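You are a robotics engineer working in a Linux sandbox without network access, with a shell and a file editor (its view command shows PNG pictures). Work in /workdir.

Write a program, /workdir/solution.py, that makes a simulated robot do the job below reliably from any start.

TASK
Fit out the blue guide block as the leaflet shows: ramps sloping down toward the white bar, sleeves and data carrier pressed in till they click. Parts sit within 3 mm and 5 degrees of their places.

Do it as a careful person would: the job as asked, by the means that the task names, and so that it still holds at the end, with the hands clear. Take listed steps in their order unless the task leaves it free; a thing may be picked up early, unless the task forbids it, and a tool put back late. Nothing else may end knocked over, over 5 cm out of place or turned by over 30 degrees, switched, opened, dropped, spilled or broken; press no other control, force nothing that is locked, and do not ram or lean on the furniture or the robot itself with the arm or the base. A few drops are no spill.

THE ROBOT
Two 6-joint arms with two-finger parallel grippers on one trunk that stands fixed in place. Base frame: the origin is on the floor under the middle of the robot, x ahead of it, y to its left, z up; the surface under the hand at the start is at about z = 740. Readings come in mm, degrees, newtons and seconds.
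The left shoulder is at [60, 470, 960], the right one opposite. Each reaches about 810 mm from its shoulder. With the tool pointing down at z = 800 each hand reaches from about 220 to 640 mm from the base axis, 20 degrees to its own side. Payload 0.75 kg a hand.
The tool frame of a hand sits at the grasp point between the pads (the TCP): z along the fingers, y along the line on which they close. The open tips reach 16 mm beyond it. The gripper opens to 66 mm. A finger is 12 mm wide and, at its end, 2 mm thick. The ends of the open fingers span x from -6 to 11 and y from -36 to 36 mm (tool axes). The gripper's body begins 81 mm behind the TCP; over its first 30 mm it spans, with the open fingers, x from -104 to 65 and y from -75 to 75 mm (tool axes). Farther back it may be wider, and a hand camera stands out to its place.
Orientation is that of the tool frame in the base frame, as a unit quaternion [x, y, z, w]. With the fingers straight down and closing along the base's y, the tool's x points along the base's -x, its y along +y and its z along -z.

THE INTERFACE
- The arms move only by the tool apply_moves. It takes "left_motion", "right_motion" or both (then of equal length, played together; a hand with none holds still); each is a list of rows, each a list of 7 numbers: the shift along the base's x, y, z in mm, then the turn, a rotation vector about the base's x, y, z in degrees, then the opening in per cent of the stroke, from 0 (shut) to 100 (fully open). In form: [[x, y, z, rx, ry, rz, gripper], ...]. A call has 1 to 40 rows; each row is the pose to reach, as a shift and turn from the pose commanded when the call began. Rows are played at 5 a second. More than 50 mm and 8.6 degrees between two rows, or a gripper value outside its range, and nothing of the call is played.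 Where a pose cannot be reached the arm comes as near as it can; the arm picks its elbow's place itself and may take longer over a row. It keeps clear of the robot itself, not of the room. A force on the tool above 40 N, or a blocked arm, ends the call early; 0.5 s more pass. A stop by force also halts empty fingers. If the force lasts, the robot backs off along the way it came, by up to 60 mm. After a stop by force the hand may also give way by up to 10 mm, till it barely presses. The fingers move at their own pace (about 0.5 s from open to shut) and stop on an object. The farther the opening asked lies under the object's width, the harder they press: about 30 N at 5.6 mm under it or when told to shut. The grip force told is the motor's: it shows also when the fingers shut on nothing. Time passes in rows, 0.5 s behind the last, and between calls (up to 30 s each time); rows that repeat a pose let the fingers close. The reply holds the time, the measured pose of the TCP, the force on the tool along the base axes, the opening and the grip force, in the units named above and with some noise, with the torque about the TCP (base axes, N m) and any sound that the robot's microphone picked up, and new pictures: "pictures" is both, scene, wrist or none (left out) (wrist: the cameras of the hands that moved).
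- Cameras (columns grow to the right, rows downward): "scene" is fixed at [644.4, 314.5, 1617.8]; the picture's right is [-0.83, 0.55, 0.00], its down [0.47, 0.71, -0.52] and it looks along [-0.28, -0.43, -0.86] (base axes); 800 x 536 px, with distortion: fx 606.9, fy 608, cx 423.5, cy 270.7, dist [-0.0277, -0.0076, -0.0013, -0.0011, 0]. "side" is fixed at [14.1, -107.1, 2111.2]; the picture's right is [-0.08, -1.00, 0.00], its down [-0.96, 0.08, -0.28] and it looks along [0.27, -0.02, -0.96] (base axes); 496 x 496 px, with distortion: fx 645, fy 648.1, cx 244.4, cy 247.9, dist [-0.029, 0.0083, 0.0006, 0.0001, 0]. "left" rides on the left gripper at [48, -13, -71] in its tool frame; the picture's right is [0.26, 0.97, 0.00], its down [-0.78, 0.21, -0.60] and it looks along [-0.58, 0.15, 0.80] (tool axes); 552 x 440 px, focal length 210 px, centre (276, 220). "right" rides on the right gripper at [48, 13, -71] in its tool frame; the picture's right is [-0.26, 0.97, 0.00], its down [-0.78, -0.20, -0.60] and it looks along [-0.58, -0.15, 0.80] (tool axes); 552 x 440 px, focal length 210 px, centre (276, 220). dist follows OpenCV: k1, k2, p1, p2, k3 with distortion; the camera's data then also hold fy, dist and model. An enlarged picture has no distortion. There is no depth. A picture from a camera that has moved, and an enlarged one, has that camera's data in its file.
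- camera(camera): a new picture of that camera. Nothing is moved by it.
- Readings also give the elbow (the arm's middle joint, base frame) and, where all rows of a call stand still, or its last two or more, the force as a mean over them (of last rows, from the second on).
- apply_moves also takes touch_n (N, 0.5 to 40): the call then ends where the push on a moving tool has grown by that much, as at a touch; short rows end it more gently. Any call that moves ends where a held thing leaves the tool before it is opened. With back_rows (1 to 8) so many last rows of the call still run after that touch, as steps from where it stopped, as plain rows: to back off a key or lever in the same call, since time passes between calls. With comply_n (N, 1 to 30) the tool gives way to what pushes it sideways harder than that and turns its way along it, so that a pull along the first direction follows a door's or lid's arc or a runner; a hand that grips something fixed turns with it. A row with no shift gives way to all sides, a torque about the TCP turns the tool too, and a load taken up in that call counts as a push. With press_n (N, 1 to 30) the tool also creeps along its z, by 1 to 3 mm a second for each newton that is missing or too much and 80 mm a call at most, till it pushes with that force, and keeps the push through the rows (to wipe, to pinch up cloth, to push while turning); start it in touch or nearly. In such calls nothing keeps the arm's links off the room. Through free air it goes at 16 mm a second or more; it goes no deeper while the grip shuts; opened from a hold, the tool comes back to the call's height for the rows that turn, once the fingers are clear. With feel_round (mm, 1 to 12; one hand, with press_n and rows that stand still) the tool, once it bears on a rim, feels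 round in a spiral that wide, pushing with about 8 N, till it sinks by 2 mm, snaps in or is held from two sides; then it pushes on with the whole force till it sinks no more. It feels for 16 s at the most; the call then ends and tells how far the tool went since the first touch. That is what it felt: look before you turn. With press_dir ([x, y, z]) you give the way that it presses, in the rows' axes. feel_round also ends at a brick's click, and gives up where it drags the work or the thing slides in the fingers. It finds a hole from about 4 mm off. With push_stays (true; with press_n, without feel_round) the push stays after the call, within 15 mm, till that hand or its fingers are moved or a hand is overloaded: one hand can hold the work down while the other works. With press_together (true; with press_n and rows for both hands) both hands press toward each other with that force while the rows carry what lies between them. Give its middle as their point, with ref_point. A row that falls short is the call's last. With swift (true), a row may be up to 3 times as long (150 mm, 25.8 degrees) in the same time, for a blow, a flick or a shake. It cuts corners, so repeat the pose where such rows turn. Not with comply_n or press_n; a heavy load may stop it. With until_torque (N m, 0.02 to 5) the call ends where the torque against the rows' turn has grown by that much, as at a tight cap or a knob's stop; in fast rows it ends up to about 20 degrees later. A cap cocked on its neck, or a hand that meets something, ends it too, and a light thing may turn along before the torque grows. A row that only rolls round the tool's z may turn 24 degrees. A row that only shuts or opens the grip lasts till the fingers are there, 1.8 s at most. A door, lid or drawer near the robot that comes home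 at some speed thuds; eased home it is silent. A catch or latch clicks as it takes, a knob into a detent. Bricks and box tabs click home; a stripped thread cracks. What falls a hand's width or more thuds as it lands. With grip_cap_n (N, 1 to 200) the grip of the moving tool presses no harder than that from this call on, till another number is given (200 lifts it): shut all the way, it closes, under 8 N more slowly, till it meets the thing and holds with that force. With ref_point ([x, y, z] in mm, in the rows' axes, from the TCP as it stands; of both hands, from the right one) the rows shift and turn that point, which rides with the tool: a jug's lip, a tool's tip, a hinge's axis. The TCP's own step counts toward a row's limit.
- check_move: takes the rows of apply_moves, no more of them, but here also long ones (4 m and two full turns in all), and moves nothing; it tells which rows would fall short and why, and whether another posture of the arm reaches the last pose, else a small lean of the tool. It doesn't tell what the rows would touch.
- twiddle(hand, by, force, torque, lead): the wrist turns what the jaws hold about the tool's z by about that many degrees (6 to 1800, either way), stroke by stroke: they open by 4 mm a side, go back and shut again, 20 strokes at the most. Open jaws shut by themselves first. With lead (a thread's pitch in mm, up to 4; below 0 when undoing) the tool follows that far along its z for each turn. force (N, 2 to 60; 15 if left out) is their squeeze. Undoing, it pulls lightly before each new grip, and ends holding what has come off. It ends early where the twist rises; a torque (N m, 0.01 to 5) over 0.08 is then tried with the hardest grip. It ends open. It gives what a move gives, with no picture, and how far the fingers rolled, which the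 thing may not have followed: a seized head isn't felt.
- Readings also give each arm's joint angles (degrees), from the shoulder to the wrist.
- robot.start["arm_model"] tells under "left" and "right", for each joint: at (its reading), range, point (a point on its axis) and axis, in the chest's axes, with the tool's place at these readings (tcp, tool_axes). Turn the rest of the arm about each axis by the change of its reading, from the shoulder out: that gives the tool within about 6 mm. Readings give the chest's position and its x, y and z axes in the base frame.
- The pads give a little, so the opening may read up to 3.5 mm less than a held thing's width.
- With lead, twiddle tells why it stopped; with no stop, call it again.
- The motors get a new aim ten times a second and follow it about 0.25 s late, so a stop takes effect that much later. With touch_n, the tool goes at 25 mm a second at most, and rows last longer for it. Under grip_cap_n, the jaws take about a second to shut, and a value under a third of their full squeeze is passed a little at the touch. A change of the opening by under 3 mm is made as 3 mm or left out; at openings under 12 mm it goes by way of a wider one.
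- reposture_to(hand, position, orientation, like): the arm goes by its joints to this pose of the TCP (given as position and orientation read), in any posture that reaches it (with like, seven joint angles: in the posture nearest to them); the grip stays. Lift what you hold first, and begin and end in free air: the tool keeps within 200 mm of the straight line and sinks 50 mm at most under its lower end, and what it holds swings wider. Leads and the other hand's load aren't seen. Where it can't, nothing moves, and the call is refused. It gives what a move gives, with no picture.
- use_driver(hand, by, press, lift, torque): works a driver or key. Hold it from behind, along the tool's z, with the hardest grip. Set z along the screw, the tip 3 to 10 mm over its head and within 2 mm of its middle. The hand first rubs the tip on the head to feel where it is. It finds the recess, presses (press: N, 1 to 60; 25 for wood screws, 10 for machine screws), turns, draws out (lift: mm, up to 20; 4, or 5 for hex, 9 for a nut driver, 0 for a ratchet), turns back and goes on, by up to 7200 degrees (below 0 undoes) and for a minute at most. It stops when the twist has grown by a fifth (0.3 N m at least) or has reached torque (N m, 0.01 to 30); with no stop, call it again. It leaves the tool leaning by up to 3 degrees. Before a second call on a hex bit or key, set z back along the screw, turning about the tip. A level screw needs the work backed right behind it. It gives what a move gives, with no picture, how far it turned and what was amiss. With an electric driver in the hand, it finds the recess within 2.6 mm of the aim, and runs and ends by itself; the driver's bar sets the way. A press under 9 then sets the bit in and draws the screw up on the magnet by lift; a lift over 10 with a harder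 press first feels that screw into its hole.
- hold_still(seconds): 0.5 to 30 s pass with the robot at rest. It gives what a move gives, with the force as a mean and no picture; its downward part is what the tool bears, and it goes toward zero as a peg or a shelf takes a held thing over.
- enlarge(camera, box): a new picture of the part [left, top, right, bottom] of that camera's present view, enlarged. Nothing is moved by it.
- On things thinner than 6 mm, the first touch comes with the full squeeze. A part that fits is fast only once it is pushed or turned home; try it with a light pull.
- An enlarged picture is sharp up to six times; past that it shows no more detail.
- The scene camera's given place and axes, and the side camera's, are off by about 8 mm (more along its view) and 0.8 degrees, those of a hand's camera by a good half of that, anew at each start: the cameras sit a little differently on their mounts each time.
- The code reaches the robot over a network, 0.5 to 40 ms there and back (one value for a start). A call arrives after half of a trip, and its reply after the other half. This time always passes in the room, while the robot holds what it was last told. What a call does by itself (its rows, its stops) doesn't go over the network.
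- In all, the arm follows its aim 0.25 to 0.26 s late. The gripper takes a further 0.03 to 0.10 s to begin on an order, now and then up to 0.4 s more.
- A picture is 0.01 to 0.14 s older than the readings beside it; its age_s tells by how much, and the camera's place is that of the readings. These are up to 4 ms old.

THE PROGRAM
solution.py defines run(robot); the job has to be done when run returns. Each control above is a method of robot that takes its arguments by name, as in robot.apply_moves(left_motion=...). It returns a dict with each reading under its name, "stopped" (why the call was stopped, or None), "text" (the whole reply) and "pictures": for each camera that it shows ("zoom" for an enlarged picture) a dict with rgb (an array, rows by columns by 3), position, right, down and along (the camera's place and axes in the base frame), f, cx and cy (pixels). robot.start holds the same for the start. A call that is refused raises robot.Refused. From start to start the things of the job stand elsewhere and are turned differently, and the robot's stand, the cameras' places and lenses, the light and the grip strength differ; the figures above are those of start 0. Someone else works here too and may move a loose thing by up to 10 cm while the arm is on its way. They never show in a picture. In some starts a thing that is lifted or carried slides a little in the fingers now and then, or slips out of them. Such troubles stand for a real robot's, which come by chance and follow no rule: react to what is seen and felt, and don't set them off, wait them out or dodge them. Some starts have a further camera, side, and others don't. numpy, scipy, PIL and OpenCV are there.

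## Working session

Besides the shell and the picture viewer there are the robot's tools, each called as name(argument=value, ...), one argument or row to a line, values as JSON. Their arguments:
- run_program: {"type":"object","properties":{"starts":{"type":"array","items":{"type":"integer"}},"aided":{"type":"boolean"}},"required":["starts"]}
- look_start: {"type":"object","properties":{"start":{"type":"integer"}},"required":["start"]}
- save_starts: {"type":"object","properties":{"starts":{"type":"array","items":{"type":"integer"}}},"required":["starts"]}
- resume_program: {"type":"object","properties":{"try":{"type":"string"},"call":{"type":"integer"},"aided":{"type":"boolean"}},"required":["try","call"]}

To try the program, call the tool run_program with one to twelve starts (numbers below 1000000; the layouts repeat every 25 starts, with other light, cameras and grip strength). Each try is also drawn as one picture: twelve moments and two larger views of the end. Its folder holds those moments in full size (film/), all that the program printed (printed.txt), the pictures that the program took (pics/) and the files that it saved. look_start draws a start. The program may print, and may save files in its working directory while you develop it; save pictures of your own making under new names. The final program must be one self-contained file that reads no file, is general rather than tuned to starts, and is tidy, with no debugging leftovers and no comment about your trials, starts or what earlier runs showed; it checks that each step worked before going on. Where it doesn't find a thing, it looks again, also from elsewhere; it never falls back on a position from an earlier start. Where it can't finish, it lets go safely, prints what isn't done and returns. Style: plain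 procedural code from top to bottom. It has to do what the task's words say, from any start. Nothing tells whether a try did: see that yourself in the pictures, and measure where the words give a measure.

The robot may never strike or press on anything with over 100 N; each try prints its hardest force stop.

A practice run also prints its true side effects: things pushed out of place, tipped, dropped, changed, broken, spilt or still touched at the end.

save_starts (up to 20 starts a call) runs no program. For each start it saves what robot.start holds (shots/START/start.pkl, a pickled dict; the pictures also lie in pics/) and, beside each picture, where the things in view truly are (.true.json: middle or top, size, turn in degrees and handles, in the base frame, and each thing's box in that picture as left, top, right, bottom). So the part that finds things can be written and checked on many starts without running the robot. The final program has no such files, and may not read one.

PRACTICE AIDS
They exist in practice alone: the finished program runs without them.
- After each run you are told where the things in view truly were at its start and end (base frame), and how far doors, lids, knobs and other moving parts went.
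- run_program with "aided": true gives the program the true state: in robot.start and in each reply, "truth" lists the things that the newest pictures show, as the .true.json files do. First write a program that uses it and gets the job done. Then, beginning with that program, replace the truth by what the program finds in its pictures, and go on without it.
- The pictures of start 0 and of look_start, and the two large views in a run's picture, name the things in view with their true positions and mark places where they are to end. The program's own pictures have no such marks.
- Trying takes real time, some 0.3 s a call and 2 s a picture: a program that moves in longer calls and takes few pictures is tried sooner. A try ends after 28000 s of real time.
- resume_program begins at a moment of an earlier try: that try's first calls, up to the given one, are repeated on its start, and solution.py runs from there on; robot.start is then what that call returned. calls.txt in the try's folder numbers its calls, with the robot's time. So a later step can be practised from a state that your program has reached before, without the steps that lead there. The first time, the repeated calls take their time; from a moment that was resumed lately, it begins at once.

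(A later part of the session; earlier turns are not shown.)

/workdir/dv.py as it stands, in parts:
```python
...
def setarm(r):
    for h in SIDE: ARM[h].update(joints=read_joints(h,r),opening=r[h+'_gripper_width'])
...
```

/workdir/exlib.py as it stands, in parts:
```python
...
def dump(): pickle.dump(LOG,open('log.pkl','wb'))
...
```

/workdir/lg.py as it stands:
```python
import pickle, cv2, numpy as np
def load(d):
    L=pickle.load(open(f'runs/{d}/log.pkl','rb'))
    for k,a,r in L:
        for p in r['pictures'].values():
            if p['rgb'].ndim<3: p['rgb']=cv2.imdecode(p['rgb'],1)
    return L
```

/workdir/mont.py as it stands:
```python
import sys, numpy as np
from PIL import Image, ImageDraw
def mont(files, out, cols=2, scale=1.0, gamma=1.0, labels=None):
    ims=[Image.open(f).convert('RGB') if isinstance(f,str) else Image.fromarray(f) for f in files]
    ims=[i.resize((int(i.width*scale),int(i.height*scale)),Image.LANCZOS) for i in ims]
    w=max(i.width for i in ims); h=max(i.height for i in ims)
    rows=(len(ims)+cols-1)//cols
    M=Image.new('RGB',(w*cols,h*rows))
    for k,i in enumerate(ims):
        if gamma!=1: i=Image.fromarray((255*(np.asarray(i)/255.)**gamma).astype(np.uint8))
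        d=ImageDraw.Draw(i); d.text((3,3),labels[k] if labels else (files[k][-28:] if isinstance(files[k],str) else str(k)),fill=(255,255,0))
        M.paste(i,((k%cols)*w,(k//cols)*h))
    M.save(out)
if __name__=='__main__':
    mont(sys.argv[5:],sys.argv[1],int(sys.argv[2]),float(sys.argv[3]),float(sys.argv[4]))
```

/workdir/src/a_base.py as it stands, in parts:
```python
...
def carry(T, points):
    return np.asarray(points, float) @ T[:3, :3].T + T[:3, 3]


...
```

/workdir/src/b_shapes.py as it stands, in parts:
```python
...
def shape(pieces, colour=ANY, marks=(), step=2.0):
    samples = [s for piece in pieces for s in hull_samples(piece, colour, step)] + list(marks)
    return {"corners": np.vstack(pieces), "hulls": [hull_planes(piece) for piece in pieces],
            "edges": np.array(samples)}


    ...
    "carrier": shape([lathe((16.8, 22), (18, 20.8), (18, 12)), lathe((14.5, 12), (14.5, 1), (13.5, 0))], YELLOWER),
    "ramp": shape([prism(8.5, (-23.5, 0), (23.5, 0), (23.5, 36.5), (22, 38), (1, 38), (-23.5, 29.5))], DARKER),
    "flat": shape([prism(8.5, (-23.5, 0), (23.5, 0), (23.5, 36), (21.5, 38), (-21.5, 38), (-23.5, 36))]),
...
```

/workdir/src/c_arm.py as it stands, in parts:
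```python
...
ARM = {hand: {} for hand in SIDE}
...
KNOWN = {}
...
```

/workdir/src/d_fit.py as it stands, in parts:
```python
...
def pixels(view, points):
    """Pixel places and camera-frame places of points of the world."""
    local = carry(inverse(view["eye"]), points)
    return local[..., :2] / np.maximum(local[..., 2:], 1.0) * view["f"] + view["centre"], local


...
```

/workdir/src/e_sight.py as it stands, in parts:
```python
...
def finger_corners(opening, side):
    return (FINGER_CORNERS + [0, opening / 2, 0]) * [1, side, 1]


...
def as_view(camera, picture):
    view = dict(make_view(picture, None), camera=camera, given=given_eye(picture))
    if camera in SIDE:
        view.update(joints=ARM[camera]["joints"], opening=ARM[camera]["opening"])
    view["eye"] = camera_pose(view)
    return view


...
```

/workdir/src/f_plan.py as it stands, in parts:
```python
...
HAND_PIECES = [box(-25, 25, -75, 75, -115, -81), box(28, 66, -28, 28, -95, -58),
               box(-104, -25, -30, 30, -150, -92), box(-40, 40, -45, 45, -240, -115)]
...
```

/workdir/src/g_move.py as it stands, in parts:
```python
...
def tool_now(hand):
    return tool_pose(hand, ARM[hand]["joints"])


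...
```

View /workdir/my/a.png

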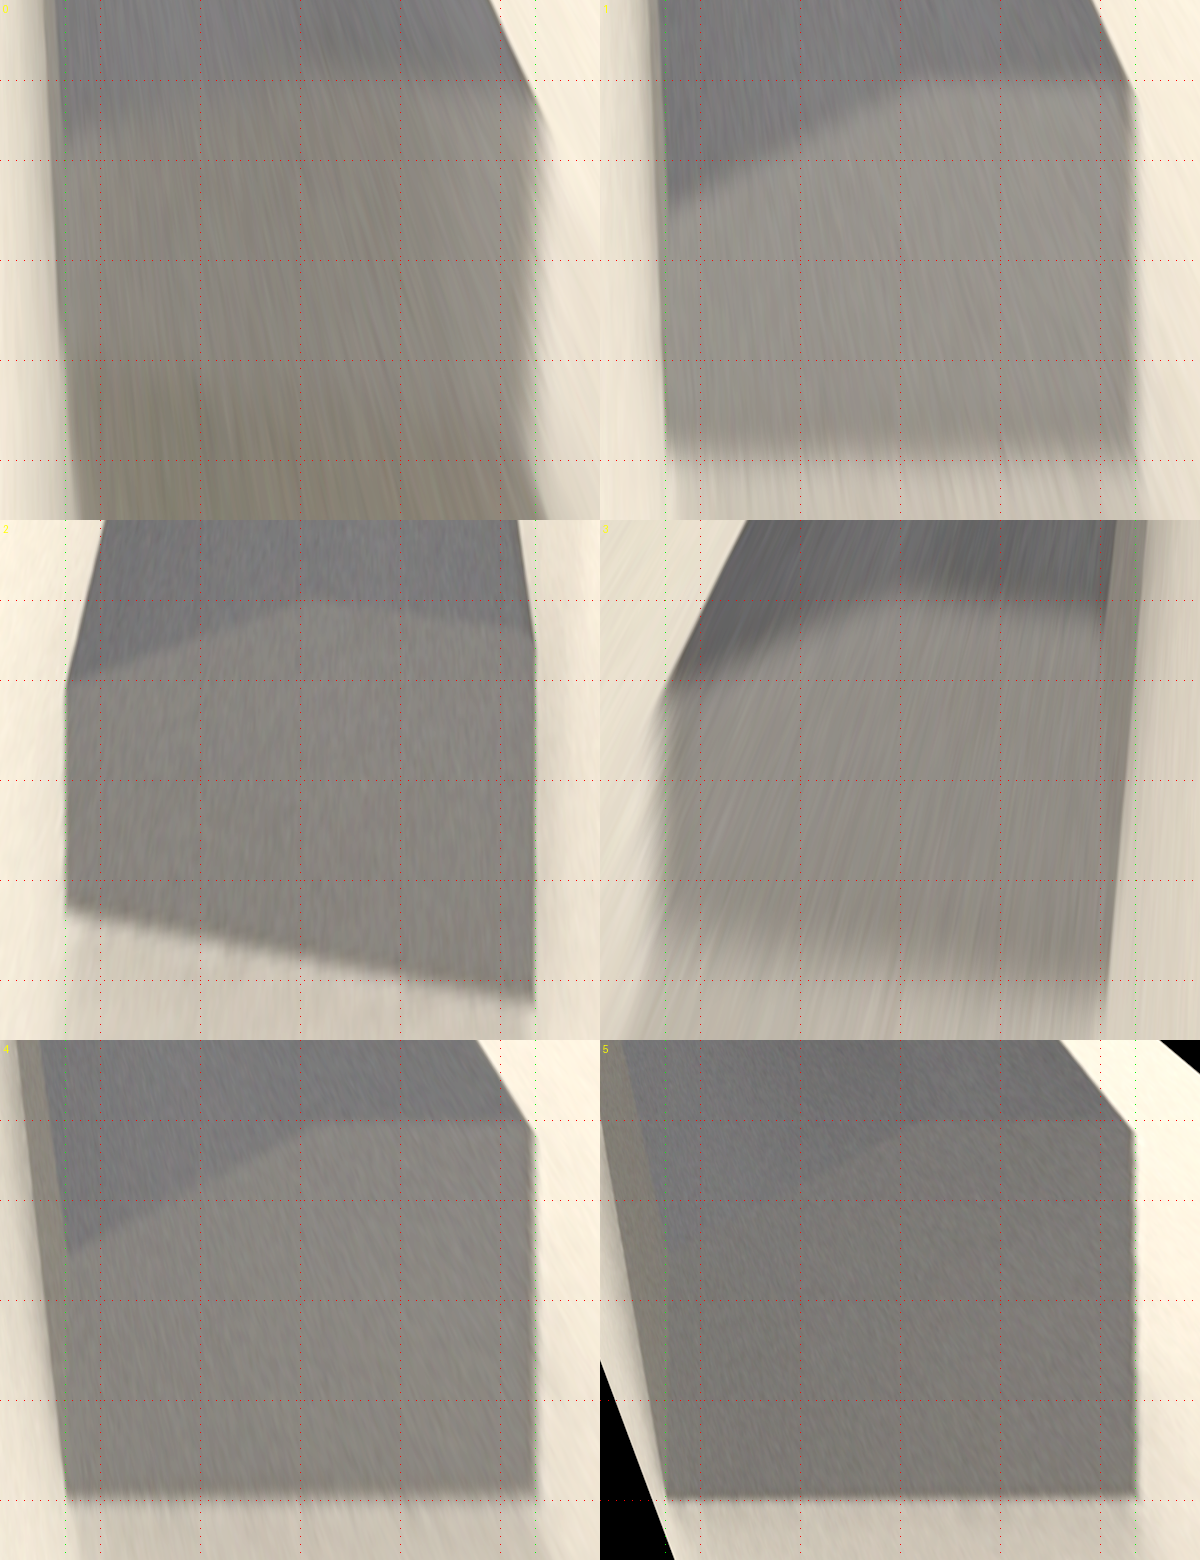

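```bash
cd /workdir && sed -i 's/(23.5, 36.5), (22, 38), (1, 38), (-23.5, 29.5))/(23.5, 36), (21.5, 38), (1.5, 38), (-23.5, 25))/' src/b_shapes.py && OMP_NUM_THREADS=1 python3 t25.py | grep ramp; cat > t26.py <<'E'
from dv import *
L=load('011_start4'); ims=[]; V=[]
for i,(k,kw,r) in enumerate(L):
    if 'left_position' in r: last=r
    if kw.get('tag')=='hand':
        KNOWN.update(r['known']); setarm(last); v=as_view('right',r['pictures']['right']); T=tool_now('left'); V.append((v,T,ARM['left']['opening']))
        im=(255*np.clip(v['rgb']/160.,0,1)**.6).astype(np.uint8); im=cv2.resize(im,None,fx=1.5,fy=1.5,interpolation=cv2.INTER_CUBIC)
        for piece,c in zip([finger_corners(ARM['left']['opening'],s) for s in(-1,1)]+HAND_PIECES,[(255,0,0)]*2+[(0,255,0),(255,255,0),(0,255,255),(255,0,255)]):
            uv=(pixels(v,carry(T,piece))[0]+.5)*1.5-.5; cv2.polylines(im,[cv2.convexHull(uv.astype(np.int32))],True,c,1)
        ims.append(im[:460,130:730])
pickle.dump(V,open('my/hand.pkl','wb')); print(len(ims))
mont([ims[i] for i in(0,1,2,3,4,5,6,7,8)],'my/a.png',3,1)
E
OMP_NUM_THREADS=1 python3 t26.py
```

```text
ramp shoe [-2.31  1.55  1.88  0.13 -0.31 -0.1 ] 0.7
ramp shoe [-2.06  2.66  1.97 -0.13 -0.3  -0.09] 0.92
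ramp shoe [-1.63  2.77  1.48 -0.32  0.06 -0.16] 0.95
ramp shoe [-1.04  2.33  1.14  0.19  0.2  -0.14] 0.91
ramp shoe [-2.2   2.36  1.86 -0.49 -0.4   0.  ] 0.96
ramp shoe [-1.04  2.46  1.63 -0.88 -0.64  0.02] 0.96
21
```

View /workdir/my/a.png

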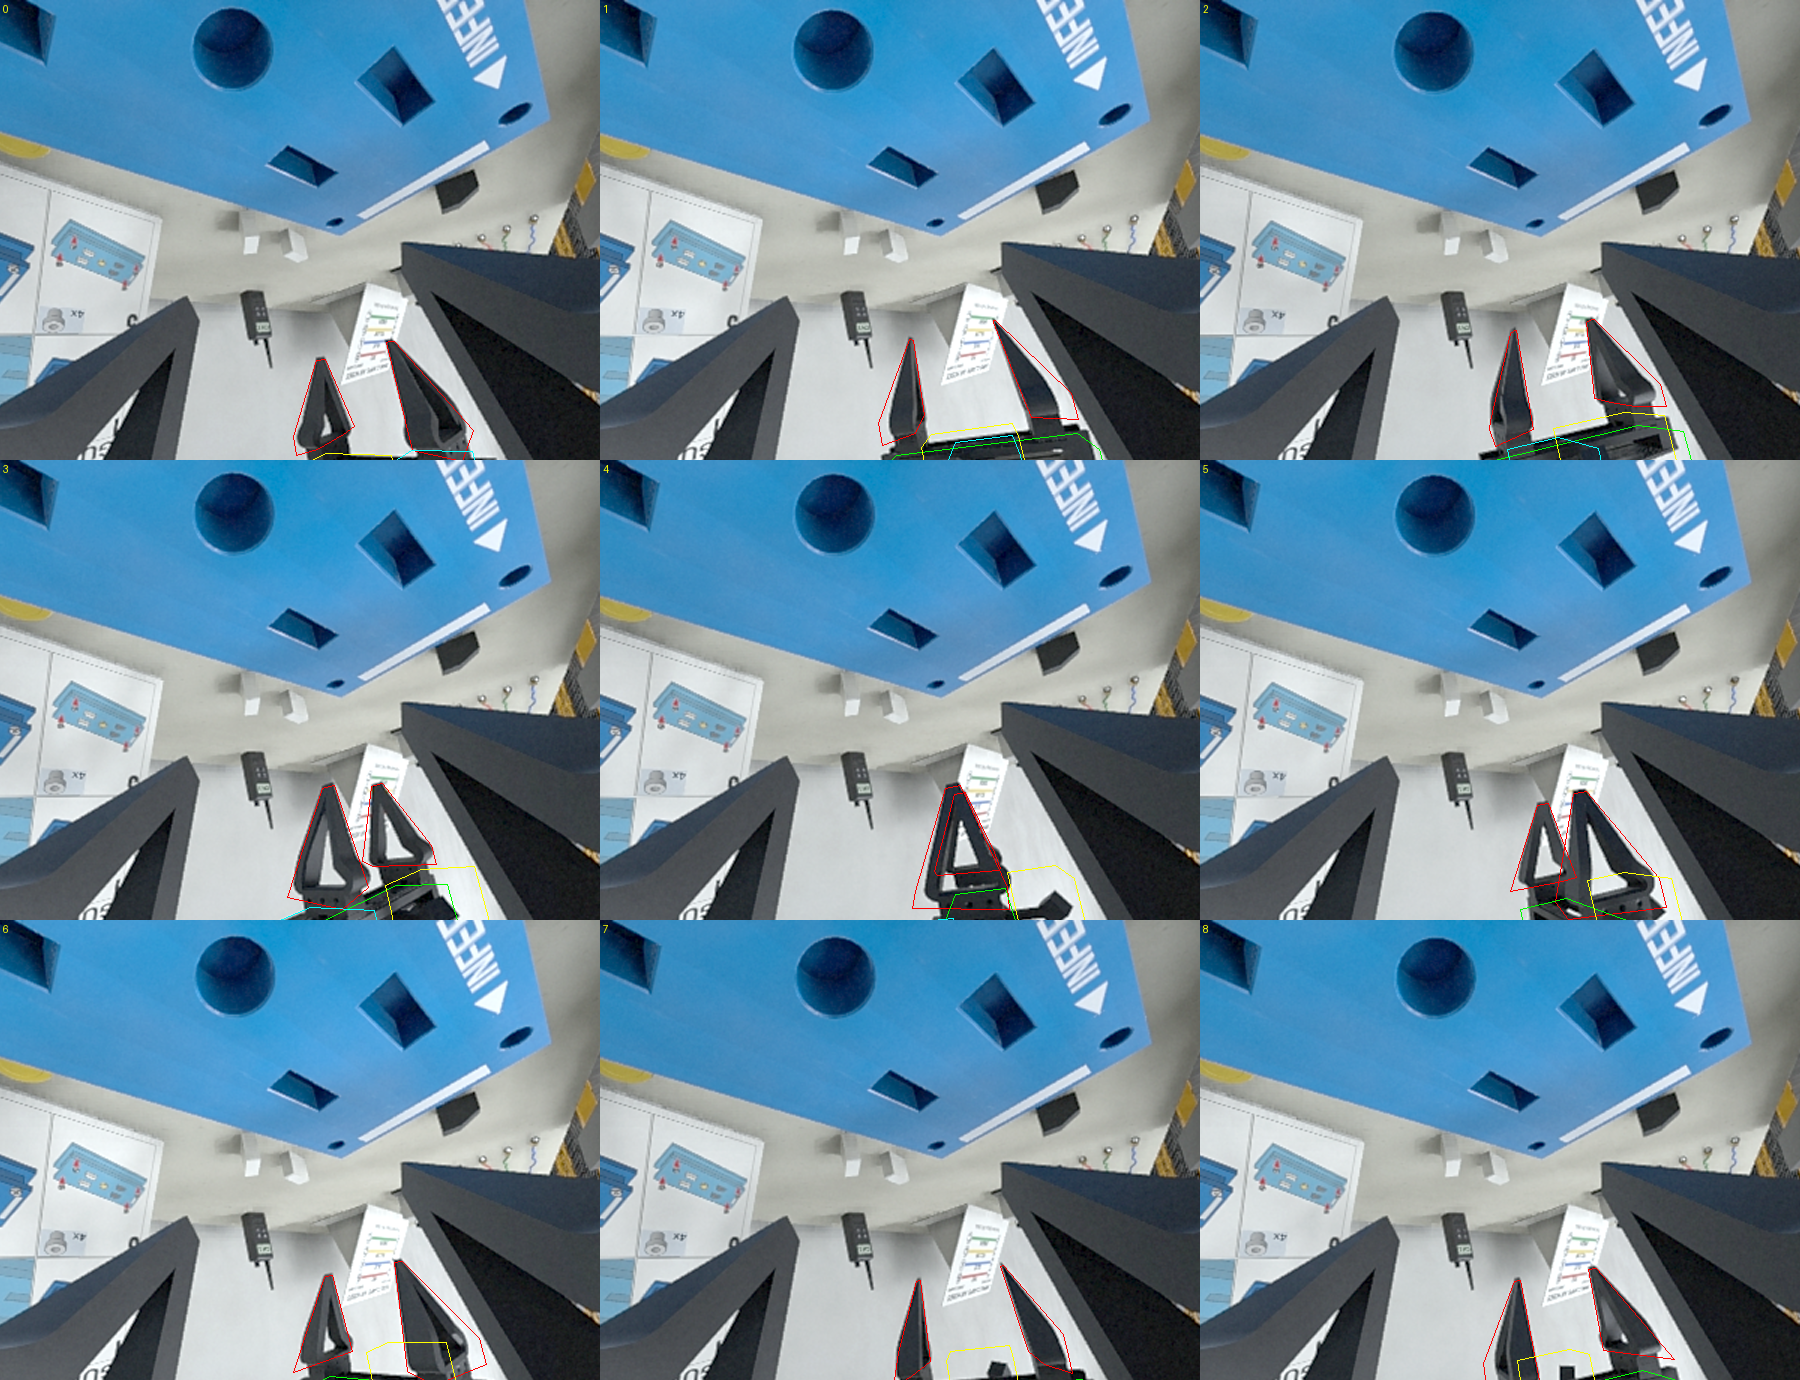

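```bash
cd /workdir && cat > t27.py <<'E'
from dv import *
V=pickle.load(open('my/hand.pkl','rb'))
xs,ys,zs=np.arange(-120,81,1.5),np.arange(-90,91,1.5),np.arange(-150,22,1.5)
G=np.stack(np.meshgrid(xs,ys,zs,indexing='ij'),-1).reshape(-1,3).astype(np.float32)
ims=[]
for sel in(V[:11],V[11:]):
    votes=np.zeros(len(G),np.int8)
    for v,T,o in sel:
        m=(v['rgb'].max(-1)>85).astype(np.uint8); m=cv2.erode(m,np.ones((1,1)))
        uv=np.round(pixels(v,carry(T,G))[0]).astype(int); ok=(uv[:,0]>=0)&(uv[:,0]<552)&(uv[:,1]>=0)&(uv[:,1]<440)
        votes[ok]+=m[uv[ok,1],uv[ok,0]]
    S=(votes==0).reshape(len(xs),len(ys),len(zs)); o=sel[0][2]; print(o)
    def panel(A,a,b,pieces,idx):
        k=4; im=cv2.resize(A.T.astype(np.uint8),None,fx=k,fy=k,interpolation=cv2.INTER_NEAREST); im=np.dstack([im]*3); f=lambda p:((p-[a[0],b[0]])/1.5*k+k/2).astype(np.int32)
        for g in range(-140,100,20): u=f(np.array([g,g])); im[::4,np.clip(u[0],0,im.shape[1]-1)]=(255,0,0) if g else (0,0,255); im[np.clip(u[1],0,im.shape[0]-1),::4]=(255,0,0) if g else (0,0,255)
        for P in pieces: cv2.polylines(im,[cv2.convexHull(f(P[:,idx]))],True,(0,200,0),1)
        return im
    pcs=[finger_corners(o,s) for s in(-1,1)]+HAND_PIECES
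    sh=lambda c:np.where(c>0,np.clip(170-c*4,0,255),255)
    ims+=[panel(sh(S.sum(1)),xs,zs,pcs,[0,2]),panel(sh(S.sum(0)),ys,zs,pcs,[1,2]),panel(sh(S[:,:,(zs>-62)&(zs<-40)].sum(2)*5),xs,ys,pcs[:2],[0,1])]
mont(ims,'my/a.png',3,1.1)
mont([(255*np.clip(V[i][0]['rgb']/160.,0,1)**.6).astype(np.uint8)[::-1,::-1] for i in(1,4,7,10,12,15,18,19)],'my/b.png',4,.9)
E
OMP_NUM_THREADS=1 python3 t27.py
```

```text
66.0
29.0
```

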